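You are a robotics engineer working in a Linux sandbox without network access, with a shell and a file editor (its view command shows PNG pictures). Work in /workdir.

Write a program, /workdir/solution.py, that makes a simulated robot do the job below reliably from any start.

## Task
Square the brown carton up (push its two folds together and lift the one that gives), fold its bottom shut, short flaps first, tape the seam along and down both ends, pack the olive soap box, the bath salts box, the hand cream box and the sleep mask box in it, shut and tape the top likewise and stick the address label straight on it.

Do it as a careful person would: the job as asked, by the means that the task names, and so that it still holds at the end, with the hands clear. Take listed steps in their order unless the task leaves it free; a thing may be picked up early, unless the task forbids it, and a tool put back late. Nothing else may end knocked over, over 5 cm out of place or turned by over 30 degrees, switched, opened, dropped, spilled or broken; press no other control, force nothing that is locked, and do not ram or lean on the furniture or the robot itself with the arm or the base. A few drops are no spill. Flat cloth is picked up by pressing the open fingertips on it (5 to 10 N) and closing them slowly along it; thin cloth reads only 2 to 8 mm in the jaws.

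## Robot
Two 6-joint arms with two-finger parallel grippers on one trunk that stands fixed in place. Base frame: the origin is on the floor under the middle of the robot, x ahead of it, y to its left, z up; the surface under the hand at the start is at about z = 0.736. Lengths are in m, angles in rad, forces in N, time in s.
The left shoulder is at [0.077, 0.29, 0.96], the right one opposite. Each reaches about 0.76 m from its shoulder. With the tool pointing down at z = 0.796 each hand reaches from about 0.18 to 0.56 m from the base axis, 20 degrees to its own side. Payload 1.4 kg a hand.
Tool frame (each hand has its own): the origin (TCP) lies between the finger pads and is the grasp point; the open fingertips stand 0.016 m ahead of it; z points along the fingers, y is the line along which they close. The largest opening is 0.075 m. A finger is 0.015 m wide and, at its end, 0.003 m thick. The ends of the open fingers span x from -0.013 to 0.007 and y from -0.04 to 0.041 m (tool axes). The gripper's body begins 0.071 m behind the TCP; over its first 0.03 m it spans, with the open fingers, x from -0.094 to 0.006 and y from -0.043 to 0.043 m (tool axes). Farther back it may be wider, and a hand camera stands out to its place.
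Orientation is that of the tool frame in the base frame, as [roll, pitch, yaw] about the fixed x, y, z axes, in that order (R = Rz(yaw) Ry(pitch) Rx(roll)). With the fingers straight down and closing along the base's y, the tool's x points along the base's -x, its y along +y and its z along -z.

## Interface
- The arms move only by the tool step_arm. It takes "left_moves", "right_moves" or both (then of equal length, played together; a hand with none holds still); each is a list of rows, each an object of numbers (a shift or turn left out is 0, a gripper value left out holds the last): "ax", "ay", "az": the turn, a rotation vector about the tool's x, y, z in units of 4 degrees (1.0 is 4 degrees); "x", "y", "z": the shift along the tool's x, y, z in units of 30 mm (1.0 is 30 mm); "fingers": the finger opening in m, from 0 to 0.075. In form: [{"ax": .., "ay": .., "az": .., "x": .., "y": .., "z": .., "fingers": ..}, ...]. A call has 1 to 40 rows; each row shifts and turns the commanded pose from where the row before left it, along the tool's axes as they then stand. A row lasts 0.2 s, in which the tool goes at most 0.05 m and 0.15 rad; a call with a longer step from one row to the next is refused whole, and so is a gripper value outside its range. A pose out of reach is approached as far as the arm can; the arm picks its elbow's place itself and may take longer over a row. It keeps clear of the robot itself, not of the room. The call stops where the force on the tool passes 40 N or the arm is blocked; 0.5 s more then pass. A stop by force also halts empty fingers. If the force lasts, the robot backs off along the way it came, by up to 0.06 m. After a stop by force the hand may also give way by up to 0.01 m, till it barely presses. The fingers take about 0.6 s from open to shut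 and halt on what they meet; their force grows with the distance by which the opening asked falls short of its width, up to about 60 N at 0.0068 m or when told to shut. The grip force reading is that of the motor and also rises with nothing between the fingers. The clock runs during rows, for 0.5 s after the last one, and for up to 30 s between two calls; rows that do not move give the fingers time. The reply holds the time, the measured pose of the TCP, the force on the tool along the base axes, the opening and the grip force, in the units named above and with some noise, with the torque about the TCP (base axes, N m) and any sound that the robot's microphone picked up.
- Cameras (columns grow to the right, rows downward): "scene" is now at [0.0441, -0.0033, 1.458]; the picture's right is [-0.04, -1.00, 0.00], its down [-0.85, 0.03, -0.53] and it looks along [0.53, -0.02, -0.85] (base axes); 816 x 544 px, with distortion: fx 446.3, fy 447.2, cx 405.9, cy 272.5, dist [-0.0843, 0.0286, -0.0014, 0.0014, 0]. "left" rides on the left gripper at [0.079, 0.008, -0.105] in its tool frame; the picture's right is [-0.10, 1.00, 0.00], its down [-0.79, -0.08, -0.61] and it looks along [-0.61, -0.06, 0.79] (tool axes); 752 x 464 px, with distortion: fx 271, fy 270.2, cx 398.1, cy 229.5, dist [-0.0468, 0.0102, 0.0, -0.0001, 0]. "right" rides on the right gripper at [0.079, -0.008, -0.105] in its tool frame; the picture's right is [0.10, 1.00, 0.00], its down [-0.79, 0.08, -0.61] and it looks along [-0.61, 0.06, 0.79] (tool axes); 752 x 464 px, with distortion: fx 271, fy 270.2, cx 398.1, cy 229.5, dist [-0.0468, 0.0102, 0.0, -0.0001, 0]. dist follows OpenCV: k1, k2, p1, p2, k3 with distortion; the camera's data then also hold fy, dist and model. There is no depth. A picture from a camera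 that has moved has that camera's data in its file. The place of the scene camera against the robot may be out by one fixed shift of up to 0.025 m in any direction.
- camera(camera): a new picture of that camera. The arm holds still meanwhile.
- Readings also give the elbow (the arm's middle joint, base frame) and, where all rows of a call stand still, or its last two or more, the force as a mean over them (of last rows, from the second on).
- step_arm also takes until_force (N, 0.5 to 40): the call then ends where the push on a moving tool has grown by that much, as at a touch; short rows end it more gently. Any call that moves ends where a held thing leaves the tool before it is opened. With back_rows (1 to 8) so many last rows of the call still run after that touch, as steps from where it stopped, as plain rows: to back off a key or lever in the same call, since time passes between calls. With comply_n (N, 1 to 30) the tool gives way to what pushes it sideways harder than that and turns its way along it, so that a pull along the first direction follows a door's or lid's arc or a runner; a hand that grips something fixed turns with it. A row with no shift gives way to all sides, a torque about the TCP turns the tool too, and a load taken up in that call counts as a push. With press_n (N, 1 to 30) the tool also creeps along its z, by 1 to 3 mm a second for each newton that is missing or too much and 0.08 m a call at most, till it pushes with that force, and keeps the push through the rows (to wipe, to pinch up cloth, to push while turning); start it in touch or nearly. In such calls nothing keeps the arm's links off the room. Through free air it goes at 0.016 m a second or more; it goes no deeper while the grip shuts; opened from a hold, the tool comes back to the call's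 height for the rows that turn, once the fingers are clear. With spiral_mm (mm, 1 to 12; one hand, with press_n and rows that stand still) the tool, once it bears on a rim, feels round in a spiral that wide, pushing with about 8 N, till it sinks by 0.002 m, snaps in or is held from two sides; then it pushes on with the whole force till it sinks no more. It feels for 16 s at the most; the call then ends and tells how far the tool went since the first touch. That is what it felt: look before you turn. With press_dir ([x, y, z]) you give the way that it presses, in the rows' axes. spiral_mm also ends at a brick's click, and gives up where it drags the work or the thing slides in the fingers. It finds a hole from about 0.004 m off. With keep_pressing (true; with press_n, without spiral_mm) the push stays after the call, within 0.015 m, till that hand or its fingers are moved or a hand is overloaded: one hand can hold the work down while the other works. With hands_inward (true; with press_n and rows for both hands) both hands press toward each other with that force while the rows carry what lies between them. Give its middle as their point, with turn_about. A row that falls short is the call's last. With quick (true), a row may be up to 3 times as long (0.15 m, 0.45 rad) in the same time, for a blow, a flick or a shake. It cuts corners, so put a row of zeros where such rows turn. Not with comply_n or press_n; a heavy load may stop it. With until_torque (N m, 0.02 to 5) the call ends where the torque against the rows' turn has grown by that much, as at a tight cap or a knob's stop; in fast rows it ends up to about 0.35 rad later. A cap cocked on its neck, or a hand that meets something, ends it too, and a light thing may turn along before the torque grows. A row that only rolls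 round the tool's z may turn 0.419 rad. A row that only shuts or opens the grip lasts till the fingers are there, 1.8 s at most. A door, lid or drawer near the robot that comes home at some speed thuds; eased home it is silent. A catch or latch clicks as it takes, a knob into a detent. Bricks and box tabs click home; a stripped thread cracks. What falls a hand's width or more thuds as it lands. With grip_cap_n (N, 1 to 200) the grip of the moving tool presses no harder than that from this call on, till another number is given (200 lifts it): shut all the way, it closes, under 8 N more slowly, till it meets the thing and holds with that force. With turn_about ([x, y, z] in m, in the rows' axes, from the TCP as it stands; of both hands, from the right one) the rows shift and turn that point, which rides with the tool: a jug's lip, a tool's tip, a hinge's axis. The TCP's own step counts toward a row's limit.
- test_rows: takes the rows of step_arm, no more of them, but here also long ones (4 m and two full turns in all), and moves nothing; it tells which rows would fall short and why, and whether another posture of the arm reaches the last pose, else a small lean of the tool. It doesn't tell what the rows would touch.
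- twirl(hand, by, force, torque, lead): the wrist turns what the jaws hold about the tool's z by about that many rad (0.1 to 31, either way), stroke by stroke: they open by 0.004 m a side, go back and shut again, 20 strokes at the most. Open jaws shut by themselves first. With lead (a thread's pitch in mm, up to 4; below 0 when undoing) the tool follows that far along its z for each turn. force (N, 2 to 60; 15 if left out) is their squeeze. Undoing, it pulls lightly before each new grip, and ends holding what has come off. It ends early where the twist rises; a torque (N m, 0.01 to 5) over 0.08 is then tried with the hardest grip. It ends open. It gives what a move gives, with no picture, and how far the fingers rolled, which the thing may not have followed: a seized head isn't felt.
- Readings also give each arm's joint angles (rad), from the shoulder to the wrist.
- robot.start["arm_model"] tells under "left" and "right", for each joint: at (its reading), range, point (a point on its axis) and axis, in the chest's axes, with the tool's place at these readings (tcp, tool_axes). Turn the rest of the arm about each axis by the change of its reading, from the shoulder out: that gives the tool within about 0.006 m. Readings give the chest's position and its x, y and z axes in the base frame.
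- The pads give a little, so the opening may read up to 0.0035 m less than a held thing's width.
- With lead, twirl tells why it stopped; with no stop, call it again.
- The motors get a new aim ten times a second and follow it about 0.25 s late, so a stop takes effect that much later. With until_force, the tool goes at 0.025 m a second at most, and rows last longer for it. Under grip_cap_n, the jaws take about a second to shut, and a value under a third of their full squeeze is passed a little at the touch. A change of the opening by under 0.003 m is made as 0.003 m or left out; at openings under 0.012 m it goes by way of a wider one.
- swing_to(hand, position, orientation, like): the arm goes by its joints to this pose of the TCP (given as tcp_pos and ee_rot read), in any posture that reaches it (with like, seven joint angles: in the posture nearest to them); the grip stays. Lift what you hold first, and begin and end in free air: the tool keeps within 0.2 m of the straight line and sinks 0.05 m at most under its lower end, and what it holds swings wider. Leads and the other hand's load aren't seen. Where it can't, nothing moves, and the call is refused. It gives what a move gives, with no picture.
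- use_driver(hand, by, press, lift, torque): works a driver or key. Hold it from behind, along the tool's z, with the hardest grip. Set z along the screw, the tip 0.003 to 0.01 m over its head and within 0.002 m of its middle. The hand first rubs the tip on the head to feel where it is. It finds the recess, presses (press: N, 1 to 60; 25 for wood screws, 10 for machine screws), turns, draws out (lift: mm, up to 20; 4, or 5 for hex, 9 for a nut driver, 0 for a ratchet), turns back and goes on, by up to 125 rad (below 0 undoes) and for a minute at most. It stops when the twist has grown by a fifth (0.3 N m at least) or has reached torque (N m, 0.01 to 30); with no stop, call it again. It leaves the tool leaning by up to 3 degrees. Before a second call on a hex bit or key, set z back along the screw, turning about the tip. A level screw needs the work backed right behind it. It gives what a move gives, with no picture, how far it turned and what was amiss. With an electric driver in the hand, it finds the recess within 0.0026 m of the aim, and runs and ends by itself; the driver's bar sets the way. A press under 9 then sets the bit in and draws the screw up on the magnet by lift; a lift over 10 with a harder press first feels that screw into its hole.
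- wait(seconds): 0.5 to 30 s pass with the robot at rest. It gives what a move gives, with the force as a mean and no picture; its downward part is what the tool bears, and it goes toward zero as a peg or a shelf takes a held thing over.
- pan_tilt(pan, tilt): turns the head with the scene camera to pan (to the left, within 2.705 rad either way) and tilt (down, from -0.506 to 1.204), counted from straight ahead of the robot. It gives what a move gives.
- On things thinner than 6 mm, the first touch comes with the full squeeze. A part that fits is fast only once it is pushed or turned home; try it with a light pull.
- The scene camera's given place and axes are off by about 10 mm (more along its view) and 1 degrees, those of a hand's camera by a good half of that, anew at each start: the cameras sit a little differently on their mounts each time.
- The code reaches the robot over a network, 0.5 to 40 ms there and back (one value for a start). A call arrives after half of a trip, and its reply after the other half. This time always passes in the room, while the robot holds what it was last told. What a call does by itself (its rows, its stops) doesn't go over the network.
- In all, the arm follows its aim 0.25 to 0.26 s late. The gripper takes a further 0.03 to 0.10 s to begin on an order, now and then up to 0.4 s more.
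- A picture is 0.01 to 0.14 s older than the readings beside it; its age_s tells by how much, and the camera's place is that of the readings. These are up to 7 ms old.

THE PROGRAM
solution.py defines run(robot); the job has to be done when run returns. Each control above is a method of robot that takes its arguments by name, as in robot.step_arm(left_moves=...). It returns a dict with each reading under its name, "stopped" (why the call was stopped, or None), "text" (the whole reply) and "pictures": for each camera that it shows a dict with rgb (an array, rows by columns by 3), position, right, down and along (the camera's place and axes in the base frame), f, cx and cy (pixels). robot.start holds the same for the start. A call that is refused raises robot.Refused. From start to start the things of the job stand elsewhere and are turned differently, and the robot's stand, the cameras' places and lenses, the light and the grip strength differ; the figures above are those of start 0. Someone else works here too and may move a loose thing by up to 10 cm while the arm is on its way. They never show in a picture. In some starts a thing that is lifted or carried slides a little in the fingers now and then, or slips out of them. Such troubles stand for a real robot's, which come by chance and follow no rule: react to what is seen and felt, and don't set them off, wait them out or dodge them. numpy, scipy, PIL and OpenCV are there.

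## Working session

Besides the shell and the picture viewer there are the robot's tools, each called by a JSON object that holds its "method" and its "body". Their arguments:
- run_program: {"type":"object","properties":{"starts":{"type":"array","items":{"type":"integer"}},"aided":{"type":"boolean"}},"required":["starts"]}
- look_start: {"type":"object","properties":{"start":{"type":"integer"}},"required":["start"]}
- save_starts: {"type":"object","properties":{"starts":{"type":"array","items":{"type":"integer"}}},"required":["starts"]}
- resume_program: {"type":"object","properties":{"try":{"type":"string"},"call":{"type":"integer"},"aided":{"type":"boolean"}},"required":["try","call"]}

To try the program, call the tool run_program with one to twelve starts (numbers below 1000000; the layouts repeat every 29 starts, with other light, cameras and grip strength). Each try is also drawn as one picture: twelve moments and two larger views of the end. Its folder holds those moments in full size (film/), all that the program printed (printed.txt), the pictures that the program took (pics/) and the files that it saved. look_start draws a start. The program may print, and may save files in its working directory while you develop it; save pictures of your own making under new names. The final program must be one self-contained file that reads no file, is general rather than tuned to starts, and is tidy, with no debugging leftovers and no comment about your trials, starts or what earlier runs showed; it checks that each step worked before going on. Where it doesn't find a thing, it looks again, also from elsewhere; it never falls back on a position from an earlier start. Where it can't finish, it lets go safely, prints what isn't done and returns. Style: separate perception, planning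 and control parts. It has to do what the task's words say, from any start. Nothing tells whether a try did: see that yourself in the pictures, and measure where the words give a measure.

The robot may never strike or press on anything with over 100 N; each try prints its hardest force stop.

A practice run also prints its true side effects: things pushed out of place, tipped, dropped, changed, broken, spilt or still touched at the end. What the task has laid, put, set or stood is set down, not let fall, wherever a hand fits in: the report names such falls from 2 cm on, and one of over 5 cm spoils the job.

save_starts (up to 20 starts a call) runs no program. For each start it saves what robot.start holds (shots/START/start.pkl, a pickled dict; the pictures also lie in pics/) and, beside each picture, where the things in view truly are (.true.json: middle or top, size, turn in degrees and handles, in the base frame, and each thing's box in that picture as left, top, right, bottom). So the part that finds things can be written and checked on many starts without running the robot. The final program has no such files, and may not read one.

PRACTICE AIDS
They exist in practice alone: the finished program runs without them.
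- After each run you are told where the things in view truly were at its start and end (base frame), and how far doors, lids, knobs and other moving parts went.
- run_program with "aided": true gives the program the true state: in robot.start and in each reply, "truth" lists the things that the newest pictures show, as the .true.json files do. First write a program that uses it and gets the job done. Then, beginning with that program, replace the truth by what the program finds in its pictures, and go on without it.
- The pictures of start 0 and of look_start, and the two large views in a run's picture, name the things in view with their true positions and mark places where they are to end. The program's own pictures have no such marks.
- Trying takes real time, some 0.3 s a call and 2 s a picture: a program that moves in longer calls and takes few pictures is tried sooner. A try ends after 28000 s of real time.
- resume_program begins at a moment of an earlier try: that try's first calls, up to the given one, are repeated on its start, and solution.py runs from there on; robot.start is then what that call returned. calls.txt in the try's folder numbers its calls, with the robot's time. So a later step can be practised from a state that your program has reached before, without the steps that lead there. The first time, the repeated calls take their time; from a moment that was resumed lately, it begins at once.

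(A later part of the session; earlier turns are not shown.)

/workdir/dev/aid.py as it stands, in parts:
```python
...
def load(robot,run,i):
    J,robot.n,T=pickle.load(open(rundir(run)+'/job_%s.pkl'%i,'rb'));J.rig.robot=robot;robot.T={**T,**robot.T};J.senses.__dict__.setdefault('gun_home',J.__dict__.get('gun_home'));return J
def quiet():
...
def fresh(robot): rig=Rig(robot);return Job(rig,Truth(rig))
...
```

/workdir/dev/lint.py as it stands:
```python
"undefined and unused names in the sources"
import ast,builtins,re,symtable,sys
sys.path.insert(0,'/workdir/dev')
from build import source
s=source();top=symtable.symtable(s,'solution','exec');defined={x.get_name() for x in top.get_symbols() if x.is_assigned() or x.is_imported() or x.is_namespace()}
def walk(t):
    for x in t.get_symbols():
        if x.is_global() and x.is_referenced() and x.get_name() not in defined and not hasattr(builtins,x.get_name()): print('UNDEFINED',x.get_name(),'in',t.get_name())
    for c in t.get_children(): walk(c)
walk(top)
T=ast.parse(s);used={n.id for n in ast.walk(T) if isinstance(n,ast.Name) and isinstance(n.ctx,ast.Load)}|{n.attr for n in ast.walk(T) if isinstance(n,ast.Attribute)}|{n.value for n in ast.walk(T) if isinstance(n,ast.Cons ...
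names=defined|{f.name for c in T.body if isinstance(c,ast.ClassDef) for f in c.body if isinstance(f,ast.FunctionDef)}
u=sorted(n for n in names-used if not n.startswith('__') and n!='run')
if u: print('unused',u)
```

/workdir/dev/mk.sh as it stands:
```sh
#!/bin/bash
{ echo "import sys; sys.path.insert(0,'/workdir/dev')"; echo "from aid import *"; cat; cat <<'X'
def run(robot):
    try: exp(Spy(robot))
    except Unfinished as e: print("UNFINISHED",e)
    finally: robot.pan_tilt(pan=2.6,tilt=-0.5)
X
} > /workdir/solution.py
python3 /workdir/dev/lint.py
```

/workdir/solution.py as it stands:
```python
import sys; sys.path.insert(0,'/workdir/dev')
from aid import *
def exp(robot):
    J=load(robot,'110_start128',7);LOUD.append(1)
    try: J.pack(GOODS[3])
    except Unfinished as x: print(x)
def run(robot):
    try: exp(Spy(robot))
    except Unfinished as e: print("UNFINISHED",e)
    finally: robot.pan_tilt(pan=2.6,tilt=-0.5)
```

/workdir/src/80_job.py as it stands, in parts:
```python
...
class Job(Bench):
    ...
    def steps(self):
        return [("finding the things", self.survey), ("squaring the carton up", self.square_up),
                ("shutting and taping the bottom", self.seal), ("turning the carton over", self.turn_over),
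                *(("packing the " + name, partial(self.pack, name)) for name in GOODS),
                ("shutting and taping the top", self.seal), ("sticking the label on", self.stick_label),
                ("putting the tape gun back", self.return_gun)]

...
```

{"method": "save_starts", "body": {"starts": [1020,1021,1022,1023,1024,1025,1026,1027,1028,1029,1030,1031,1032,1033,1034,1035,1036,1037,1038,1039]}}

```text
shots/1020: start.pkl, pics/000_scene.true.json, pics/000_right.true.json, pics/000_left.true.json
shots/1021: start.pkl, pics/000_scene.true.json, pics/000_right.true.json, pics/000_left.true.json
shots/1022: start.pkl, pics/000_scene.true.json, pics/000_right.true.json, pics/000_left.true.json
shots/1023: start.pkl, pics/000_scene.true.json, pics/000_right.true.json, pics/000_left.true.json
shots/1024: start.pkl, pics/000_scene.true.json, pics/000_right.true.json, pics/000_left.true.json
shots/1025: start.pkl, pics/000_scene.true.json, pics/000_right.true.json, pics/000_left.true.json
shots/1026: start.pkl, pics/000_scene.true.json, pics/000_right.true.json, pics/000_left.true.json
shots/1027: start.pkl, pics/000_scene.true.json, pics/000_right.true.json, pics/000_left.true.json
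shots/1028: start.pkl, pics/000_scene.true.json, pics/000_right.true.json, pics/000_left.true.json
shots/1029: start.pkl, pics/000_scene.true.json, pics/000_right.true.json, pics/000_left.true.json
shots/1030: start.pkl, pics/000_scene.true.json, pics/000_right.true.json, pics/000_left.true.json
shots/1031: start.pkl, pics/000_scene.true.json, pics/000_right.true.json, pics/000_left.true.json
shots/1032: start.pkl, pics/000_scene.true.json, pics/000_right.true.json, pics/000_left.true.json
shots/1033: start.pkl, pics/000_scene.true.json, pics/000_right.true.json, pics/000_left.true.json
shots/1034: start.pkl, pics/000_scene.true.json, pics/000_right.true.json, pics/000_left.true.json
shots/1035: start.pkl, pics/000_scene.true.json, pics/000_right.true.json, pics/000_left.true.json
shots/1036: start.pkl, pics/000_scene.true.json, pics/000_right.true.json, pics/000_left.true.json
shots/1037: start.pkl, pics/000_scene.true.json, pics/000_right.true.json, pics/000_left.true.json
shots/1038: start.pkl, pics/000_scene.true.json, pics/000_right.true.json, pics/000_left.true.json
shots/1039: start.pkl, pics/000_scene.true.json, pics/000_right.true.json, pics/000_left.true.json
```

{"method": "save_starts", "body": {"starts": [1040,1041,1042,1043,1044,1045,1046,1047,1048,1049,1050,1051,1052,1053,1054,1055,1056,1057,1058,1059]}}

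```text
shots/1040: start.pkl, pics/000_scene.true.json, pics/000_right.true.json, pics/000_left.true.json
shots/1041: start.pkl, pics/000_scene.true.json, pics/000_right.true.json, pics/000_left.true.json
shots/1042: start.pkl, pics/000_scene.true.json, pics/000_right.true.json, pics/000_left.true.json
shots/1043: start.pkl, pics/000_scene.true.json, pics/000_right.true.json, pics/000_left.true.json
shots/1044: start.pkl, pics/000_scene.true.json, pics/000_right.true.json, pics/000_left.true.json
shots/1045: start.pkl, pics/000_scene.true.json, pics/000_right.true.json, pics/000_left.true.json
shots/1046: start.pkl, pics/000_scene.true.json, pics/000_right.true.json, pics/000_left.true.json
shots/1047: start.pkl, pics/000_scene.true.json, pics/000_right.true.json, pics/000_left.true.json
shots/1048: start.pkl, pics/000_scene.true.json, pics/000_right.true.json, pics/000_left.true.json
shots/1049: start.pkl, pics/000_scene.true.json, pics/000_right.true.json, pics/000_left.true.json
shots/1050: start.pkl, pics/000_scene.true.json, pics/000_right.true.json, pics/000_left.true.json
shots/1051: start.pkl, pics/000_scene.true.json, pics/000_right.true.json, pics/000_left.true.json
shots/1052: start.pkl, pics/000_scene.true.json, pics/000_right.true.json, pics/000_left.true.json
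shots/1053: start.pkl, pics/000_scene.true.json, pics/000_right.true.json, pics/000_left.true.json
shots/1054: start.pkl, pics/000_scene.true.json, pics/000_right.true.json, pics/000_left.true.json
shots/1055: start.pkl, pics/000_scene.true.json, pics/000_right.true.json, pics/000_left.true.json
shots/1056: start.pkl, pics/000_scene.true.json, pics/000_right.true.json, pics/000_left.true.json
shots/1057: start.pkl, pics/000_scene.true.json, pics/000_right.true.json, pics/000_left.true.json
shots/1058: start.pkl, pics/000_scene.true.json, pics/000_right.true.json, pics/000_left.true.json
shots/1059: start.pkl, pics/000_scene.true.json, pics/000_right.true.json, pics/000_left.true.json
```

{"method": "save_starts", "body": {"starts": [1060,1061,1062,1063,1064,1065,1066,1067,1068,1069,1070,1071,1072,1073,1074,1075,1076,1077,1078,1079]}}

```text
shots/1060: start.pkl, pics/000_scene.true.json, pics/000_right.true.json, pics/000_left.true.json
shots/1061: start.pkl, pics/000_scene.true.json, pics/000_right.true.json, pics/000_left.true.json
shots/1062: start.pkl, pics/000_scene.true.json, pics/000_right.true.json, pics/000_left.true.json
shots/1063: start.pkl, pics/000_scene.true.json, pics/000_right.true.json, pics/000_left.true.json
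shots/1064: start.pkl, pics/000_scene.true.json, pics/000_right.true.json, pics/000_left.true.json
shots/1065: start.pkl, pics/000_scene.true.json, pics/000_right.true.json, pics/000_left.true.json
shots/1066: start.pkl, pics/000_scene.true.json, pics/000_right.true.json, pics/000_left.true.json
shots/1067: start.pkl, pics/000_scene.true.json, pics/000_right.true.json, pics/000_left.true.json
shots/1068: start.pkl, pics/000_scene.true.json, pics/000_right.true.json, pics/000_left.true.json
shots/1069: start.pkl, pics/000_scene.true.json, pics/000_right.true.json, pics/000_left.true.json
shots/1070: start.pkl, pics/000_scene.true.json, pics/000_right.true.json, pics/000_left.true.json
shots/1071: start.pkl, pics/000_scene.true.json, pics/000_right.true.json, pics/000_left.true.json
shots/1072: start.pkl, pics/000_scene.true.json, pics/000_right.true.json, pics/000_left.true.json
shots/1073: start.pkl, pics/000_scene.true.json, pics/000_right.true.json, pics/000_left.true.json
shots/1074: start.pkl, pics/000_scene.true.json, pics/000_right.true.json, pics/000_left.true.json
shots/1075: start.pkl, pics/000_scene.true.json, pics/000_right.true.json, pics/000_left.true.json
shots/1076: start.pkl, pics/000_scene.true.json, pics/000_right.true.json, pics/000_left.true.json
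shots/1077: start.pkl, pics/000_scene.true.json, pics/000_right.true.json, pics/000_left.true.json
shots/1078: start.pkl, pics/000_scene.true.json, pics/000_right.true.json, pics/000_left.true.json
shots/1079: start.pkl, pics/000_scene.true.json, pics/000_right.true.json, pics/000_left.true.json
```

{"method": "save_starts", "body": {"starts": [1080,1081,1082,1083,1084,1085,1086,1087,1088,1089,1090,1091,1092,1093,1094,1095,1096,1097,1098,1099]}}

```text
shots/1080: start.pkl, pics/000_scene.true.json, pics/000_right.true.json, pics/000_left.true.json
shots/1081: start.pkl, pics/000_scene.true.json, pics/000_right.true.json, pics/000_left.true.json
shots/1082: start.pkl, pics/000_scene.true.json, pics/000_right.true.json, pics/000_left.true.json
shots/1083: start.pkl, pics/000_scene.true.json, pics/000_right.true.json, pics/000_left.true.json
shots/1084: start.pkl, pics/000_scene.true.json, pics/000_right.true.json, pics/000_left.true.json
shots/1085: start.pkl, pics/000_scene.true.json, pics/000_right.true.json, pics/000_left.true.json
shots/1086: start.pkl, pics/000_scene.true.json, pics/000_right.true.json, pics/000_left.true.json
shots/1087: start.pkl, pics/000_scene.true.json, pics/000_right.true.json, pics/000_left.true.json
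shots/1088: start.pkl, pics/000_scene.true.json, pics/000_right.true.json, pics/000_left.true.json
shots/1089: start.pkl, pics/000_scene.true.json, pics/000_right.true.json, pics/000_left.true.json
shots/1090: start.pkl, pics/000_scene.true.json, pics/000_right.true.json, pics/000_left.true.json
shots/1091: start.pkl, pics/000_scene.true.json, pics/000_right.true.json, pics/000_left.true.json
shots/1092: start.pkl, pics/000_scene.true.json, pics/000_right.true.json, pics/000_left.true.json
shots/1093: start.pkl, pics/000_scene.true.json, pics/000_right.true.json, pics/000_left.true.json
shots/1094: start.pkl, pics/000_scene.true.json, pics/000_right.true.json, pics/000_left.true.json
shots/1095: start.pkl, pics/000_scene.true.json, pics/000_right.true.json, pics/000_left.true.json
shots/1096: start.pkl, pics/000_scene.true.json, pics/000_right.true.json, pics/000_left.true.json
shots/1097: start.pkl, pics/000_scene.true.json, pics/000_right.true.json, pics/000_left.true.json
shots/1098: start.pkl, pics/000_scene.true.json, pics/000_right.true.json, pics/000_left.true.json
shots/1099: start.pkl, pics/000_scene.true.json, pics/000_right.true.json, pics/000_left.true.json
```

```bash
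cd /workdir; cat > tmp/h8.py <<'E'
import sys;sys.path.insert(0,'/workdir/dev')
from aid import *
R=[]
for s in range(1000,1100):
    st=pickle.load(open('/workdir/shots/%d/start.pkl'%s,'rb'))
    for c in CAMERAS:
        im=st['pictures'][c]['rgb'].astype(np.float32);g=im.mean(2)
        L=np.log(cv2.GaussianBlur(im,(0,0),1)+6)
        if c=='scene': reg=L[:50,250:550]
        else: reg=L[-30:,330:470]
        m=np.median(reg.reshape(-1,3),0)
        noise=np.median(np.abs(g-cv2.GaussianBlur(g,(0,0),1.2)))*1.5/np.median(g)*100
        G=lambda k:np.percentile(np.hypot(*np.gradient(cv2.GaussianBlur(g,(0,0),k))),99.5)
        R.append((s,c,np.median(g),m[0]-m[2],m[1]-(m[0]+m[2])/2,noise,G(.5)/G(2),np.mean(im.max(2)>=254)*100))
for k,n in enumerate(('bright','warm','green','noise','sharp','clip')):
    for cams in (('scene',),HANDS):
        r=sorted((x for x in R if x[1] in cams),key=lambda x:x[2+k]);f=lambda x:'%d%s:%.2f'%(x[0],x[1][0],x[2+k])
        print(n,cams[0],*map(f,r[:3]),'| med %.2f |'%r[len(r)//2][2+k],*map(f,r[-3:]))
E
python3 tmp/h8.py
```

```text
bright scene 1005s:76.67 1042s:80.33 1014s:84.67 | med 100.67 | 1034s:123.00 1011s:125.67 1089s:130.33
bright left 1046l:74.00 1068l:74.67 1048l:77.33 | med 98.33 | 1077r:127.33 1091l:130.00 1017r:141.00
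warm scene 1060s:-0.06 1051s:-0.01 1068s:-0.01 | med 0.11 | 1032s:0.24 1097s:0.27 1008s:0.37
warm left 1047l:-0.10 1048r:-0.08 1034r:-0.07 | med 0.08 | 1009l:0.22 1006r:0.23 1010r:0.23
green scene 1040s:-0.09 1008s:-0.08 1012s:-0.08 | med 0.01 | 1098s:0.10 1009s:0.11 1083s:0.12
green left 1044r:-0.09 1057l:-0.08 1094l:-0.07 | med -0.00 | 1028r:0.07 1051l:0.08 1014l:0.09
noise scene 1089s:0.69 1011s:0.72 1054s:0.72 | med 1.23 | 1016s:2.28 1045s:2.34 1013s:2.52
noise left 1011r:0.62 1023r:0.68 1082r:0.72 | med 1.42 | 1062l:2.52 1083l:2.56 1079l:2.58
sharp scene 1047s:1.99 1075s:2.00 1017s:2.03 | med 2.31 | 1099s:2.65 1042s:2.67 1071s:2.73
sharp left 1037l:1.63 1086r:1.67 1054r:1.68 | med 2.09 | 1072l:2.82 1021l:2.83 1079l:2.91
clip scene 1000s:0.00 1001s:0.00 1002s:0.00 | med 0.00 | 1032s:0.75 1089s:2.22 1034s:2.27
clip left 1000l:0.00 1000r:0.00 1001r:0.00 | med 0.00 | 1091l:2.20 1027l:2.68 1017r:2.83
```

```bash
cd /workdir && bash dev/mk.sh <<'E'
def exp(robot): quiet();steps(fresh(robot),attempts=6)
E
(nice -n 19 python3 dev/dry.py "list(range(29))" > tmp/dry_113.txt 2>&1 &)
```

```text
(no output)
```

{"method": "run_program", "body": {"starts": [1008,1005,1089,1034,1017,1009,1011,1012,1010,1047,1062,1006], "aided": true}}

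```text
start 1008: the simulator could not run this start; take another

start 1005: the simulator could not run this start; take another

start 1089: the simulator could not run this start; take another

start 1034: the simulator could not run this start; take another

start 1017: the simulator could not run this start; take another

start 1009: the simulator could not run this start; take another

start 1011: the simulator could not run this start; take another

start 1012: the simulator could not run this start; take another

start 1010: the simulator could not run this start; take another

start 1047: the simulator could not run this start; take another

start 1062: the simulator could not run this start; take another

start 1006: the simulator could not run this start; take another
```

```bash
cd /workdir; df -h /workdir /tmp | cat; free -m; du -sh runs shots 2>/dev/null; ps aux --sort=-%cpu | head -5 | cut -c1-150; cat tmp/dry_113.txt | cut -c1-200 | head; ls -d runs/11[3-9]* 2>/dev/null | head -3; cat solution.py
```

```text
Filesystem      Size  Used Avail Use% Mounted on
/dev/vda        252G   47G   35G  58% /
/dev/vda        252G   47G   35G  58% /
               total        used        free      shared  buff/cache   available
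Mem:            3984         604        2519          13        1132        3380
Swap:              0           0           0
43G	runs
614M	shots
USER       PID %CPU %MEM    VSZ   RSS TTY      STAT START   TIME COMMAND
root        51  2.6  0.0      0     0 ?        S    Jan04  21:31 [kswapd0]
0 ok sim 910 cpu 527 move_gun*2 shift_shut*1 move_box*3
1 ok sim 899 cpu 467 move_gun*2 move_box*4
runs/118_start1005
runs/118_start1006
runs/118_start1008
import sys; sys.path.insert(0,'/workdir/dev')
from aid import *
def exp(robot): quiet();steps(fresh(robot),attempts=6)
def run(robot):
    try: exp(Spy(robot))
    except Unfinished as e: print("UNFINISHED",e)
    finally: robot.pan_tilt(pan=2.6,tilt=-0.5)
```

```bash
cd /workdir && pkill -f dry.py; ls -d runs/* | sed 's/_start.*//' | uniq -c | tail -12; for d in runs/11[3-9]_start*; do echo "$d $(du -sm $d | cut -f1)M $(grep '== step' $d/log.txt 2>/dev/null | tail -1)"; done | head -30; for p in 05 06 08 096 097 098 099 10 11; do echo $p $(du -scm runs/$p* 2>/dev/null | tail -1); done; cat tmp/dry_113.txt | wc -l
```

```text
      1 runs/102
     12 runs/103
      1 runs/104
     10 runs/105
      1 runs/106
      1 runs/107
     10 runs/108
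      1 runs/109
     12 runs/110
      1 runs/111
      1 runs/112
     12 runs/118
runs/118_start1005 77M == step 1 at call 54 t 118 cpu 27
runs/118_start1006 103M == step 2 at call 144 t 449 cpu 725
runs/118_start1008 87M == step 1 at call 54 t 115 cpu 28
runs/118_start1009 78M == step 1 at call 54 t 116 cpu 29
runs/118_start1010 87M == step 2 at call 128 t 250 cpu 808
runs/118_start1011 62M == step 1 at call 54 t 111 cpu 28
runs/118_start1012 93M == step 2 at call 122 t 241 cpu 57
runs/118_start1017 93M == step 2 at call 126 t 233 cpu 54
runs/118_start1034 79M == step 1 at call 54 t 112 cpu 28
runs/118_start1047 50M == step 1 at call 54 t 109 cpu 28
runs/118_start1062 103M == step 1 at call 54 t 112 cpu 26
runs/118_start1089 65M == step 1 at call 54 t 113 cpu 28
05 174 total
06 698 total
08 2738 total
096 6295 total
097 173 total
098 6495 total
099 153 total
10 18711 total
11 7580 total
5
```

{"method": "run_program", "body": {"starts": [1008,1005,1089,1034,1017,1009,1011,1012], "aided": true}}

```text
start 1008: the program ran to its end; ended at 1288 s after 717 calls; force stops 0; side effects: none; picture: runs/119_start1008/film.png
truly, at the start (base frame, m): brown carton middle [0.45, -0.094, 0.739], turned -75.0 degrees; olive soap box middle [0.315, 0.116, 0.753], turned 32.0 degrees; brown carton inside top [0.407, -0.105, 0.821], turned -75.0 degrees; bath salts box middle [0.292, 0.351, 0.759], turned -117.0 degrees; hand cream box middle [0.513, 0.104, 0.753], turned -115.0 degrees; sleep mask box middle [0.419, 0.294, 0.751], turned -97.0 degrees; address label middle [0.609, 0.174, 0.812], turned -98.0 degrees; brown carton left bottom flap middle [0.358, -0.087, 0.746], turned to 0.0 degrees (shut 90.0, open 0.0); brown carton front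 bottom flap middle [0.361, -0.117, 0.739], turned to 0.0 degrees (shut 90.0, open 0.0); brown carton left wall middle [0.442, -0.065, 0.746], turned to 2.0 degrees (shut 90.0, open 0.0); twine spool middle [0.409, 0.414, 0.779], turned -87.0 degrees; brown carton back bottom flap middle [0.402, -0.272, 0.749], turned to 0.0 degrees (shut 90.0, open 0.0); brown carton left top flap middle [0.527, -0.042, 0.746], turned to 0.0 degrees (shut 90.0, open 0.0); brown carton front top flap middle [0.538, -0.07, 0.739], turned to 0.0 degrees (shut 90.0, open 0.0); brown carton back wall middle [0.491, -0.248, 0.749], turned to 178.0 degrees (shut 90.0, open 0.0); label feeder middle [0.634, 0.17, 0.775], turned -98.0 degrees
truly, at the end (base frame, m): brown carton middle [0.49, -0.127, 0.79], turned -60.0 degrees; address label middle [0.391, -0.18, 0.842], turned -149.0 degrees; note pad middle [0.449, -0.655, 0.743], turned -95.0 degrees; brown carton right top flap middle [0.456, -0.231, 0.836], turned to 90.0 degrees (shut 90.0, open 0.0); red tape gun middle [0.551, -0.402, 0.766], turned 3.0 degrees; brown carton right wall middle [0.477, -0.266, 0.79], turned to 89.2 degrees (shut 90.0, open 0.0); brown carton back top flap middle [0.385, -0.191, 0.84], turned to 90.2 degrees (shut 90.0, open 0.0); brown carton back wall middle [0.35, -0.212, 0.79], turned to 90.8 degrees (shut 90.0, open 0.0); brown carton front top flap middle [0.455, -0.148, 0.84], turned to 90.2 degrees (shut 90.0, open 0.0); toilet roll middle [0.679, -0.654, 0.787], turned -57.0 degrees
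truly, parts that move: brown carton left bottom flap turns from 90 (shut) to 0 (open) degrees: 0 at the start, -40.2 to 127.8 on the way, 89.7 at the end; brown carton front bottom flap turns from 90 (shut) to 0 (open) degrees: 0 at the start, -3.5 to 90.3 on the way, 90 at the end; brown carton left wall turns from 90 (shut) to 0 (open) degrees: 2 at the start, 2 to 129 on the way, 89.2 at the end; brown carton back bottom flap turns from 90 (shut) to 0 (open) degrees: 0 at the start, -1.9 to 90.3 on the way, 90 at the end; brown carton left top flap turns from 90 (shut) to 0 (open) degrees: 0 at the start, -1.4 to 120 on the way, 90 at the end; brown carton front top flap turns from 90 (shut) to 0 (open) degrees: 0 at the start, -0.6 to 90.3 on the way, 90.2 at the end; brown carton back wall turns from 90 (shut) to 0 (open) degrees: 178 at the start, 51 to 178 on the way, 90.8 at the end; brown carton back top flap turns from 90 (shut) to 0 (open) degrees: 0 at the start, -3.6 to 90.3 on the way, 90.2 at the end

start 1005: the program ran to its end; ended at 1251 s after 672 calls; force stops 0; side effects: none; picture: runs/119_start1005/film.png
truly, at the start (base frame, m): brown carton middle [0.496, -0.153, 0.743], turned -82.0 degrees; olive soap box middle [0.31, -0.01, 0.755], turned -136.0 degrees; brown carton inside top [0.452, -0.159, 0.825], turned -82.0 degrees; bath salts box middle [0.325, 0.211, 0.76], turned -165.0 degrees; hand cream box middle [0.438, 0.073, 0.755], turned 118.0 degrees; sleep mask box middle [0.469, 0.191, 0.754], turned 78.0 degrees; address label middle [0.565, 0.083, 0.817], turned -95.0 degrees; twine spool middle [0.414, 0.305, 0.782], turned -90.0 degrees; brown carton left bottom flap middle [0.406, -0.135,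 0.75], turned to 0.0 degrees (shut 90.0, open 0.0); brown carton front bottom flap middle [0.406, -0.166, 0.743], turned to 0.0 degrees (shut 90.0, open 0.0); brown carton left wall middle [0.492, -0.123, 0.75], turned to 2.0 degrees (shut 90.0, open 0.0); brown carton back bottom flap middle [0.429, -0.324, 0.753], turned to 0.0 degrees (shut 90.0, open 0.0); brown carton left top flap middle [0.579, -0.11, 0.75], turned to 0.0 degrees (shut 90.0, open 0.0); brown carton back wall middle [0.519, -0.311, 0.753], turned to 178.0 degrees (shut 90.0, open 0.0); brown carton front top flap middle [0.587, -0.139, 0.743], turned to 0.0 degrees (shut 90.0, open 0.0); toilet roll middle [0.634, 0.296, 0.791], turned 90.0 degrees
truly, at the end (base frame, m): brown carton middle [0.491, -0.121, 0.794], turned -58.0 degrees; address label middle [0.395, -0.176, 0.846], turned -146.0 degrees; red tape gun middle [0.463, -0.537, 0.77], turned -1.0 degrees; brown carton right top flap middle [0.459, -0.225, 0.841], turned to 90.0 degrees (shut 90.0, open 0.0); brown carton right wall middle [0.481, -0.26, 0.794], turned to 89.1 degrees (shut 90.0, open 0.0); brown carton back top flap middle [0.387, -0.187, 0.844], turned to 90.2 degrees (shut 90.0, open 0.0); brown carton back wall middle [0.353, -0.209, 0.794], turned to 90.9 degrees (shut 90.0, open 0.0); note pad middle [0.407, -0.765, 0.747], turned -98.0 degrees; brown carton front top flap middle [0.456, -0.142, 0.844], turned to 90.2 degrees (shut 90.0, open 0.0)
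truly, parts that move: brown carton left bottom flap turns from 90 (shut) to 0 (open) degrees: 0 at the start, -39.6 to 130.7 on the way, 89.7 at the end; brown carton front bottom flap turns from 90 (shut) to 0 (open) degrees: 0 at the start, -2.8 to 90.3 on the way, 90 at the end; brown carton left wall turns from 90 (shut) to 0 (open) degrees: 2 at the start, 2 to 131.8 on the way, 89.1 at the end; brown carton back bottom flap turns from 90 (shut) to 0 (open) degrees: 0 at the start, -1.4 to 90.3 on the way, 90 at the end; brown carton left top flap turns from 90 (shut) to 0 (open) degrees: 0 at the start, -5.1 to 132.2 on the way, 90 at the end; brown carton back wall turns from 90 (shut) to 0 (open) degrees: 178 at the start, 48.2 to 178 on the way, 90.9 at the end; brown carton front top flap turns from 90 (shut) to 0 (open) degrees: 0 at the start, 0 to 90.3 on the way, 90.2 at the end; brown carton back top flap turns from 90 (shut) to 0 (open) degrees: 0 at the start, -3.2 to 90.3 on the way, 90.2 at the end
Trouble with packing the bath salts box: an arm was stopped: stopped in row 1 (right hand): the held thing left the tool; the comm

start 1089: the program ran to its end; ended at 1395 s after 774 calls; force stops 0; side effects: none; picture: runs/119_start1089/film.png
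truly, at the start (base frame, m): brown carton middle [0.498, -0.152, 0.741], turned -82.0 degrees; olive soap box middle [0.46, 0.084, 0.754], turned 12.0 degrees; brown carton inside top [0.454, -0.158, 0.823], turned -82.0 degrees; bath salts box middle [0.472, 0.259, 0.759], turned 14.0 degrees; hand cream box middle [0.591, 0.092, 0.754], turned 114.0 degrees; sleep mask box middle [0.623, 0.228, 0.752], turned 84.0 degrees; address label middle [0.694, 0.014, 0.814], turned -87.0 degrees; brown carton left bottom flap middle [0.407, -0.134, 0.748], turned to 0.0 degrees (shut 90.0, open 0.0); brown carton front bottom flap middle [0.407, -0.164, 0.741], turned to 0.0 degrees (shut 90.0, open 0.0); brown carton left wall middle [0.494, -0.122, 0.748], turned to 2.0 degrees (shut 90.0, open 0.0); brown carton back bottom flap middle [0.429, -0.323, 0.75], turned to 0.0 degrees (shut 90.0, open 0.0); twine spool middle [0.58, 0.322, 0.784], turned -97.0 degrees; brown carton back wall middle [0.519, -0.31, 0.75], turned to 178.0 degrees (shut 90.0, open 0.0); brown carton left top flap middle [0.581, -0.111, 0.748], turned to 0.0 degrees (shut 90.0, open 0.0); brown carton front top flap middle [0.588, -0.14, 0.741], turned to 0.0 degrees (shut 90.0, open 0.0); brown carton back top flap middle [0.61, -0.298, 0.75], turned to 0.0 degrees (shut 90.0, open 0.0)
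truly, at the end (base frame, m): brown carton middle [0.521, -0.215, 0.792], turned -79.0 degrees; address label middle [0.412, -0.247, 0.844], turned -167.0 degrees; brown carton right top flap middle [0.454, -0.302, 0.838], turned to 90.0 degrees (shut 90.0, open 0.0); brown carton right wall middle [0.462, -0.342, 0.792], turned to 89.1 degrees (shut 90.0, open 0.0); brown carton back top flap middle [0.401, -0.24, 0.842], turned to 90.2 degrees (shut 90.0, open 0.0); brown carton back wall middle [0.361, -0.248, 0.792], turned to 90.9 degrees (shut 90.0, open 0.0); red tape gun middle [0.556, -0.551, 0.768], turned -9.0 degrees; brown carton front top flap middle [0.482, -0.223, 0.842], turned to 90.2 degrees (shut 90.0, open 0.0); note pad middle [0.442, -0.739, 0.745], turned -105.0 degrees; brown carton left top flap middle [0.428, -0.162, 0.838], turned to 90.0 degrees (shut 90.0, open 0.0)
truly, parts that move: brown carton left bottom flap turns from 90 (shut) to 0 (open) degrees: 0 at the start, -39.4 to 124.2 on the way, 89.7 at the end; brown carton front bottom flap turns from 90 (shut) to 0 (open) degrees: 0 at the start, -3.1 to 90.3 on the way, 90 at the end; brown carton left wall turns from 90 (shut) to 0 (open) degrees: 2 at the start, 2 to 130.1 on the way, 89.1 at the end; brown carton back bottom flap turns from 90 (shut) to 0 (open) degrees: 0 at the start, -1.4 to 90.3 on the way, 90 at the end; brown carton back wall turns from 90 (shut) to 0 (open) degrees: 178 at the start, 49.9 to 178 on the way, 90.9 at the end; brown carton left top flap turns from 90 (shut) to 0 (open) degrees: 0 at the start, -1.7 to 126.1 on the way, 90 at the end; brown carton front top flap turns from 90 (shut) to 0 (open) degrees: 0 at the start, -2.9 to 90.3 on the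 way, 90.2 at the end; brown carton back top flap turns from 90 (shut) to 0 (open) degrees: 0 at the start, -2.9 to 90.3 on the way, 90.2 at the end
Trouble with packing the olive soap box: the olive soap box is not where it was.

start 1034: the program ran to its end; ended at 1251 s after 692 calls; force stops 0; side effects: none; picture: runs/119_start1034/film.png
truly, at the start (base frame, m): brown carton middle [0.496, -0.153, 0.743], turned -82.0 degrees; olive soap box middle [0.31, -0.01, 0.755], turned -136.0 degrees; brown carton inside top [0.452, -0.159, 0.825], turned -82.0 degrees; bath salts box middle [0.325, 0.211, 0.76], turned -165.0 degrees; hand cream box middle [0.438, 0.073, 0.755], turned 118.0 degrees; sleep mask box middle [0.469, 0.191, 0.754], turned 78.0 degrees; address label middle [0.565, 0.083, 0.817], turned -95.0 degrees; brown carton left bottom flap middle [0.406, -0.135, 0.75], turned to 0.0 degrees (shut 90.0, open 0.0); twine spool middle [0.414, 0.305, 0.782], turned -90.0 degrees; brown carton front bottom flap middle [0.406, -0.166, 0.743], turned to 0.0 degrees (shut 90.0, open 0.0); brown carton left wall middle [0.492, -0.123, 0.75], turned to 2.0 degrees (shut 90.0, open 0.0); brown carton back bottom flap middle [0.429, -0.324, 0.753], turned to 0.0 degrees (shut 90.0, open 0.0); label feeder middle [0.591, 0.081, 0.779], turned -95.0 degrees; brown carton left top flap middle [0.579, -0.11, 0.75], turned to 0.0 degrees (shut 90.0, open 0.0); brown carton back wall middle [0.519, -0.311, 0.753], turned to 178.0 degrees (shut 90.0, open 0.0); brown carton front top flap middle [0.587, -0.139, 0.743], turned to 0.0 degrees (shut 90.0, open 0.0)
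truly, at the end (base frame, m): brown carton middle [0.485, -0.119, 0.794], turned -58.0 degrees; address label middle [0.389, -0.179, 0.846], turned -146.0 degrees; red tape gun middle [0.469, -0.54, 0.77], turned -1.0 degrees; brown carton right top flap middle [0.453, -0.223, 0.841], turned to 90.0 degrees (shut 90.0, open 0.0); brown carton right wall middle [0.474, -0.257, 0.794], turned to 89.6 degrees (shut 90.0, open 0.0); brown carton back top flap middle [0.381, -0.184, 0.844], turned to 90.2 degrees (shut 90.0, open 0.0); brown carton back wall middle [0.346, -0.206, 0.794], turned to 90.4 degrees (shut 90.0, open 0.0); note pad middle [0.407, -0.765, 0.747], turned -98.0 degrees; brown carton front top flap middle [0.45, -0.14, 0.844], turned to 90.2 degrees (shut 90.0, open 0.0)
truly, parts that move: brown carton left bottom flap turns from 90 (shut) to 0 (open) degrees: 0 at the start, -36.6 to 130.2 on the way, 89.7 at the end; brown carton front bottom flap turns from 90 (shut) to 0 (open) degrees: 0 at the start, -3 to 90.3 on the way, 90 at the end; brown carton left wall turns from 90 (shut) to 0 (open) degrees: 2 at the start, 2 to 135 on the way, 89.6 at the end; brown carton back bottom flap turns from 90 (shut) to 0 (open) degrees: 0 at the start, -1.4 to 90.3 on the way, 90 at the end; brown carton left top flap turns from 90 (shut) to 0 (open) degrees: 0 at the start, -0.5 to 132 on the way, 90 at the end; brown carton back wall turns from 90 (shut) to 0 (open) degrees: 178 at the start, 45 to 178 on the way, 90.4 at the end; brown carton front top flap turns from 90 (shut) to 0 (open) degrees: 0 at the start, -2.6 to 90.3 on the way, 90.2 at the end; brown carton back top flap turns from 90 (shut) to 0 (open) degrees: 0 at the start, -2.5 to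 90.3 on the way, 90.2 at the end

start 1017: the program ran to its end; ended at 1491 s after 830 calls; force stops 0; side effects: none; picture: runs/119_start1017/film.png
truly, at the start (base frame, m): brown carton middle [0.534, -0.117, 0.742], turned -97.0 degrees; olive soap box middle [0.438, 0.153, 0.756], turned 140.0 degrees; brown carton inside top [0.489, -0.112, 0.824], turned -97.0 degrees; bath salts box middle [0.462, 0.265, 0.761], turned -42.0 degrees; hand cream box middle [0.529, 0.102, 0.756], turned -77.0 degrees; sleep mask box middle [0.625, 0.31, 0.754], turned -54.0 degrees; address label middle [0.644, 0.173, 0.816], turned -111.0 degrees; brown carton front bottom flap middle [0.443, -0.106, 0.742], turned to 0.0 degrees (shut 90.0, open 0.0); brown carton left bottom flap middle [0.451, -0.077, 0.749], turned to 0.0 degrees (shut 90.0, open 0.0); brown carton back bottom flap middle [0.423, -0.265, 0.752], turned to 0.0 degrees (shut 90.0, open 0.0); brown carton right bottom flap middle [0.423, -0.295, 0.745], turned to -0.0 degrees (shut 90.0, open 0.0); brown carton left wall middle [0.537, -0.087, 0.749], turned to 2.0 degrees (shut 90.0, open 0.0); brown carton back wall middle [0.514, -0.276, 0.752], turned to 178.0 degrees (shut 90.0, open 0.0); twine spool middle [0.523, 0.396, 0.783], turned -86.0 degrees; brown carton left top flap middle [0.624, -0.098, 0.749], turned to 0.0 degrees (shut 90.0, open 0.0); brown carton front top flap middle [0.624, -0.129, 0.742], turned to 0.0 degrees (shut 90.0, open 0.0)
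truly, at the end (base frame, m): brown carton middle [0.554, -0.156, 0.793], turned -74.0 degrees; address label middle [0.444, -0.186, 0.845], turned -164.0 degrees; brown carton right top flap middle [0.495, -0.247, 0.84], turned to 90.0 degrees (shut 90.0, open 0.0); brown carton right wall middle [0.506, -0.287, 0.793], turned to 89.8 degrees (shut 90.0, open 0.0); brown carton back top flap middle [0.436, -0.191, 0.843], turned to 90.2 degrees (shut 90.0, open 0.0); brown carton back wall middle [0.397, -0.202, 0.793], turned to 90.2 degrees (shut 90.0, open 0.0); note pad middle [0.588, -0.672, 0.747], turned -94.0 degrees; brown carton front top flap middle [0.515, -0.167, 0.843], turned to 90.2 degrees (shut 90.0, open 0.0)
truly, parts that move: brown carton front bottom flap turns from 90 (shut) to 0 (open) degrees: 0 at the start, -3 to 90.3 on the way, 90 at the end; brown carton left bottom flap turns from 90 (shut) to 0 (open) degrees: 0 at the start, -37.9 to 132 on the way, 89.7 at the end; brown carton back bottom flap turns from 90 (shut) to 0 (open) degrees: 0 at the start, -2 to 90.3 on the way, 90 at the end; brown carton right bottom flap turns from 90 (shut) to 0 (open) degrees: -0 at the start, -5.5 to 133.4 on the way, 89.7 at the end; brown carton left wall turns from 90 (shut) to 0 (open) degrees: 2 at the start, 2 to 130.2 on the way, 89.8 at the end; brown carton back wall turns from 90 (shut) to 0 (open) degrees: 178 at the start, 49.8 to 178 on the way, 90.2 at the end; brown carton left top flap turns from 90 (shut) to 0 (open) degrees: 0 at the start, -1.5 to 134.3 on the way, 90 at the end; brown carton front top flap turns from 90 (shut) to 0 (open) degrees: 0 at the start, -0.6 to 90.3 on the way, 90.2 at the end
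Trouble with packing the bath salts box: an arm was stopped: stopped in row 3 (left hand): the held thing left the tool; the comma

start 1009: the program ran to its end; ended at 1535 s after 872 calls; force stops 0; side effects: bath salts box was let fall 2 cm into its place; picture: runs/119_start1009/film.png
truly, at the start (base frame, m): brown carton middle [0.419, -0.157, 0.746], turned -96.0 degrees; olive soap box middle [0.578, 0.234, 0.76], turned -174.0 degrees; brown carton inside top [0.374, -0.152, 0.828], turned -96.0 degrees; bath salts box middle [0.369, 0.178, 0.765], turned -139.0 degrees; hand cream box middle [0.48, 0.078, 0.76], turned -77.0 degrees; sleep mask box middle [0.472, 0.208, 0.758], turned -81.0 degrees; address label middle [0.614, 0.079, 0.819], turned -89.0 degrees; brown carton left bottom flap middle [0.335, -0.117, 0.753], turned to 0.0 degrees (shut 90.0, open 0.0); brown carton front bottom flap middle [0.328, -0.147, 0.746], turned to 0.0 degrees (shut 90.0, open 0.0); brown carton left wall middle [0.422, -0.127, 0.753], turned to 2.0 degrees (shut 90.0, open 0.0); brown carton back bottom flap middle [0.31, -0.306, 0.756], turned to 0.0 degrees (shut 90.0, open 0.0); brown carton left top flap middle [0.509, -0.137, 0.753], turned to 0.0 degrees (shut 90.0, open 0.0); brown carton front top flap middle [0.509, -0.167, 0.746], turned to 0.0 degrees (shut 90.0, open 0.0); brown carton back wall middle [0.401, -0.316, 0.756], turned to 178.0 degrees (shut 90.0, open 0.0); twine spool middle [0.484, 0.337, 0.788], turned -92.0 degrees; brown carton back top flap middle [0.492, -0.326, 0.756], turned to 0.0 degrees (shut 90.0, open 0.0)
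truly, at the end (base frame, m): brown carton middle [0.496, -0.111, 0.797], turned -58.0 degrees; address label middle [0.4, -0.173, 0.849], turned -147.0 degrees; red tape gun middle [0.538, -0.462, 0.773], turned -3.0 degrees; brown carton right top flap middle [0.464, -0.216, 0.844], turned to 89.9 degrees (shut 90.0, open 0.0); brown carton back top flap middle [0.393, -0.178, 0.847], turned to 90.2 degrees (shut 90.0, open 0.0); brown carton right wall middle [0.486, -0.25, 0.797], turned to 89.2 degrees (shut 90.0, open 0.0); note pad middle [0.431, -0.731, 0.75], turned -100.0 degrees; brown carton back wall middle [0.358, -0.2, 0.797], turned to 90.8 degrees (shut 90.0, open 0.0); brown carton front top flap middle [0.461, -0.133, 0.847], turned to 90.2 degrees (shut 90.0, open 0.0)
truly, parts that move: brown carton left bottom flap turns from 90 (shut) to 0 (open) degrees: 0 at the start, -45.6 to 133.7 on the way, 89.7 at the end; brown carton front bottom flap turns from 90 (shut) to 0 (open) degrees: 0 at the start, -3 to 90.3 on the way, 90 at the end; brown carton left wall turns from 90 (shut) to 0 (open) degrees: 2 at the start, 2 to 132.1 on the way, 89.2 at the end; brown carton back bottom flap turns from 90 (shut) to 0 (open) degrees: 0 at the start, -1.5 to 90.3 on the way, 90 at the end; brown carton left top flap turns from 90 (shut) to 0 (open) degrees: 0 at the start, -4.3 to 98.8 on the way, 89.9 at the end; brown carton front top flap turns from 90 (shut) to 0 (open) degrees: 0 at the start, -2.7 to 90.3 on the way, 90.2 at the end; brown carton back wall turns from 90 (shut) to 0 (open) degrees: 178 at the start, 47.9 to 178 on the way, 90.8 at the end; brown carton back top flap turns from 90 (shut) to 0 (open) degrees: 0 at the start,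 -2.1 to 90.3 on the way, 90.2 at the end
Trouble with shutting and taping the bottom: the tape does not hold all the way.
Trouble with packing the olive soap box: an arm was stopped: stopped in row 5 (left hand): the held thing left the tool; the comma
Trouble with packing the hand cream box: an arm was stopped: stopped in row 3 (left hand): the held thing left the tool; the comma

start 1011: the program ran to its end; ended at 1310 s after 693 calls; force stops 0; side effects: none; picture: runs/119_start1011/film.png
truly, at the start (base frame, m): brown carton middle [0.487, -0.22, 0.74], turned -94.0 degrees; olive soap box middle [0.563, 0.197, 0.753], turned 105.0 degrees; brown carton inside top [0.443, -0.217, 0.822], turned -94.0 degrees; bath salts box middle [0.373, 0.178, 0.757], turned 139.0 degrees; hand cream box middle [0.371, -0.016, 0.753], turned 111.0 degrees; sleep mask box middle [0.491, 0.033, 0.751], turned -90.0 degrees; address label middle [0.591, 0.002, 0.814], turned -100.0 degrees; brown carton left bottom flap middle [0.402, -0.184, 0.747], turned to 0.0 degrees (shut 90.0, open 0.0); brown carton front bottom flap middle [0.396, -0.214, 0.74], turned to 0.0 degrees (shut 90.0, open 0.0); brown carton left wall middle [0.489, -0.19, 0.747], turned to 2.0 degrees (shut 90.0, open 0.0); brown carton back bottom flap middle [0.386, -0.374, 0.75], turned to 0.0 degrees (shut 90.0, open 0.0); brown carton back wall middle [0.477, -0.379, 0.75], turned to 178.0 degrees (shut 90.0, open 0.0); brown carton left top flap middle [0.576, -0.195, 0.747], turned to 0.0 degrees (shut 90.0, open 0.0); brown carton front top flap middle [0.578, -0.226, 0.74], turned to 0.0 degrees (shut 90.0, open 0.0); twine spool middle [0.478, 0.276, 0.783],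 turned -93.0 degrees; brown carton back top flap middle [0.568, -0.385, 0.75], turned to 0.0 degrees (shut 90.0, open 0.0)
truly, at the end (base frame, m): brown carton middle [0.476, -0.194, 0.791], turned -78.0 degrees; address label middle [0.363, -0.22, 0.843], turned -168.0 degrees; brown carton right top flap middle [0.411, -0.282, 0.838], turned to 90.0 degrees (shut 90.0, open 0.0); brown carton right wall middle [0.42, -0.321, 0.791], turned to 89.5 degrees (shut 90.0, open 0.0); red tape gun middle [0.489, -0.585, 0.768], turned -9.0 degrees; brown carton back top flap middle [0.356, -0.222, 0.841], turned to 90.2 degrees (shut 90.0, open 0.0); brown carton back wall middle [0.316, -0.231, 0.791], turned to 90.5 degrees (shut 90.0, open 0.0); brown carton front top flap middle [0.436, -0.203, 0.841], turned to 90.2 degrees (shut 90.0, open 0.0); note pad middle [0.405, -0.791, 0.745], turned -101.0 degrees; brown carton left top flap middle [0.381, -0.143, 0.838], turned to 90.0 degrees (shut 90.0, open 0.0)
truly, parts that move: brown carton left bottom flap turns from 90 (shut) to 0 (open) degrees: 0 at the start, -40.1 to 133.1 on the way, 89.7 at the end; brown carton front bottom flap turns from 90 (shut) to 0 (open) degrees: 0 at the start, -3.3 to 90.3 on the way, 90 at the end; brown carton left wall turns from 90 (shut) to 0 (open) degrees: 2 at the start, 2 to 132.4 on the way, 89.5 at the end; brown carton back bottom flap turns from 90 (shut) to 0 (open) degrees: 0 at the start, -1.5 to 90.3 on the way, 90 at the end; brown carton back wall turns from 90 (shut) to 0 (open) degrees: 178 at the start, 47.6 to 178 on the way, 90.5 at the end; brown carton left top flap turns from 90 (shut) to 0 (open) degrees: 0 at the start, -3 to 134.8 on the way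, 90 at the end; brown carton front top flap turns from 90 (shut) to 0 (open) degrees: 0 at the start, -3.3 to 90.3 on the way, 90.2 at the end; brown carton back top flap turns from 90 (shut) to 0 (open) degrees: 0 at the start, -3.4 to 90.3 on the way, 90.2 at the end

start 1012: the program ran to its end; ended at 1246 s after 697 calls; force stops 0; side effects: none; picture: runs/119_start1012/film.png
truly, at the start (base frame, m): brown carton middle [0.463, -0.106, 0.735], turned -90.0 degrees; olive soap box middle [0.316, 0.056, 0.748], turned -87.0 degrees; brown carton inside top [0.419, -0.106, 0.817], turned -90.0 degrees; bath salts box middle [0.342, 0.287, 0.753], turned 131.0 degrees; hand cream box middle [0.391, 0.167, 0.748], turned -179.0 degrees; sleep mask box middle [0.483, 0.236, 0.746], turned 81.0 degrees; address label middle [0.589, 0.086, 0.808], turned -99.0 degrees; brown carton left bottom flap middle [0.376, -0.076, 0.742], turned to 0.0 degrees (shut 90.0, open 0.0); brown carton front bottom flap middle [0.372, -0.106, 0.735], turned to 0.0 degrees (shut 90.0, open 0.0); brown carton back bottom flap middle [0.372, -0.266, 0.745], turned to 0.0 degrees (shut 90.0, open 0.0); brown carton left wall middle [0.463, -0.076, 0.742], turned to 2.0 degrees (shut 90.0, open 0.0); twine spool middle [0.429, 0.353, 0.777], turned -88.0 degrees; brown carton back wall middle [0.464, -0.266, 0.745], turned to 178.0 degrees (shut 90.0, open 0.0); brown carton left top flap middle [0.551, -0.076, 0.742], turned to 0.0 degrees (shut 90.0, open 0.0); label feeder middle [0.614, 0.082, 0.771], turned -99.0 degrees; brown carton front top flap middle [0.555, -0.106, 0.735], turned to 0.0 degrees (shut 90.0, open 0.0)
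truly, at the end (base frame, m): brown carton middle [0.489, -0.127, 0.786], turned -59.0 degrees; address label middle [0.393, -0.191, 0.838], turned -147.0 degrees; brown carton right top flap middle [0.457, -0.232, 0.832], turned to 90.0 degrees (shut 90.0, open 0.0); brown carton back top flap middle [0.385, -0.193, 0.836], turned to 90.2 degrees (shut 90.0, open 0.0); brown carton right wall middle [0.478, -0.266, 0.786], turned to 89.1 degrees (shut 90.0, open 0.0); red tape gun middle [0.575, -0.518, 0.762], turned -12.0 degrees; note pad middle [0.456, -0.717, 0.739], turned -96.0 degrees; brown carton back wall middle [0.351, -0.214, 0.786], turned to 90.9 degrees (shut 90.0, open 0.0); brown carton front top flap middle [0.455, -0.148, 0.836], turned to 90.2 degrees (shut 90.0, open 0.0)
truly, parts that move: brown carton left bottom flap turns from 90 (shut) to 0 (open) degrees: 0 at the start, -40.7 to 130.8 on the way, 89.7 at the end; brown carton front bottom flap turns from 90 (shut) to 0 (open) degrees: 0 at the start, -3 to 90.3 on the way, 89.9 at the end; brown carton back bottom flap turns from 90 (shut) to 0 (open) degrees: 0 at the start, -1.4 to 90.3 on the way, 90 at the end; brown carton left wall turns from 90 (shut) to 0 (open) degrees: 2 at the start, 2 to 134.8 on the way, 89.1 at the end; brown carton back wall turns from 90 (shut) to 0 (open) degrees: 178 at the start, 45.2 to 178 on the way, 90.9 at the end; brown carton left top flap turns from 90 (shut) to 0 (open) degrees: 0 at the start, -1.3 to 130.7 on the way, 90 at the end; brown carton front top flap turns from 90 (shut) to 0 (open) degrees: 0 at the start, -2.8 to 90.3 on the way, 90.2 at the end; brown carton back top flap turns from 90 (shut) to 0 (open) degrees: 0 at the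 start, -2.5 to 90.3 on the way, 90.2 at the end
Trouble with packing the bath salts box: the bath salts box is not where it was.
```

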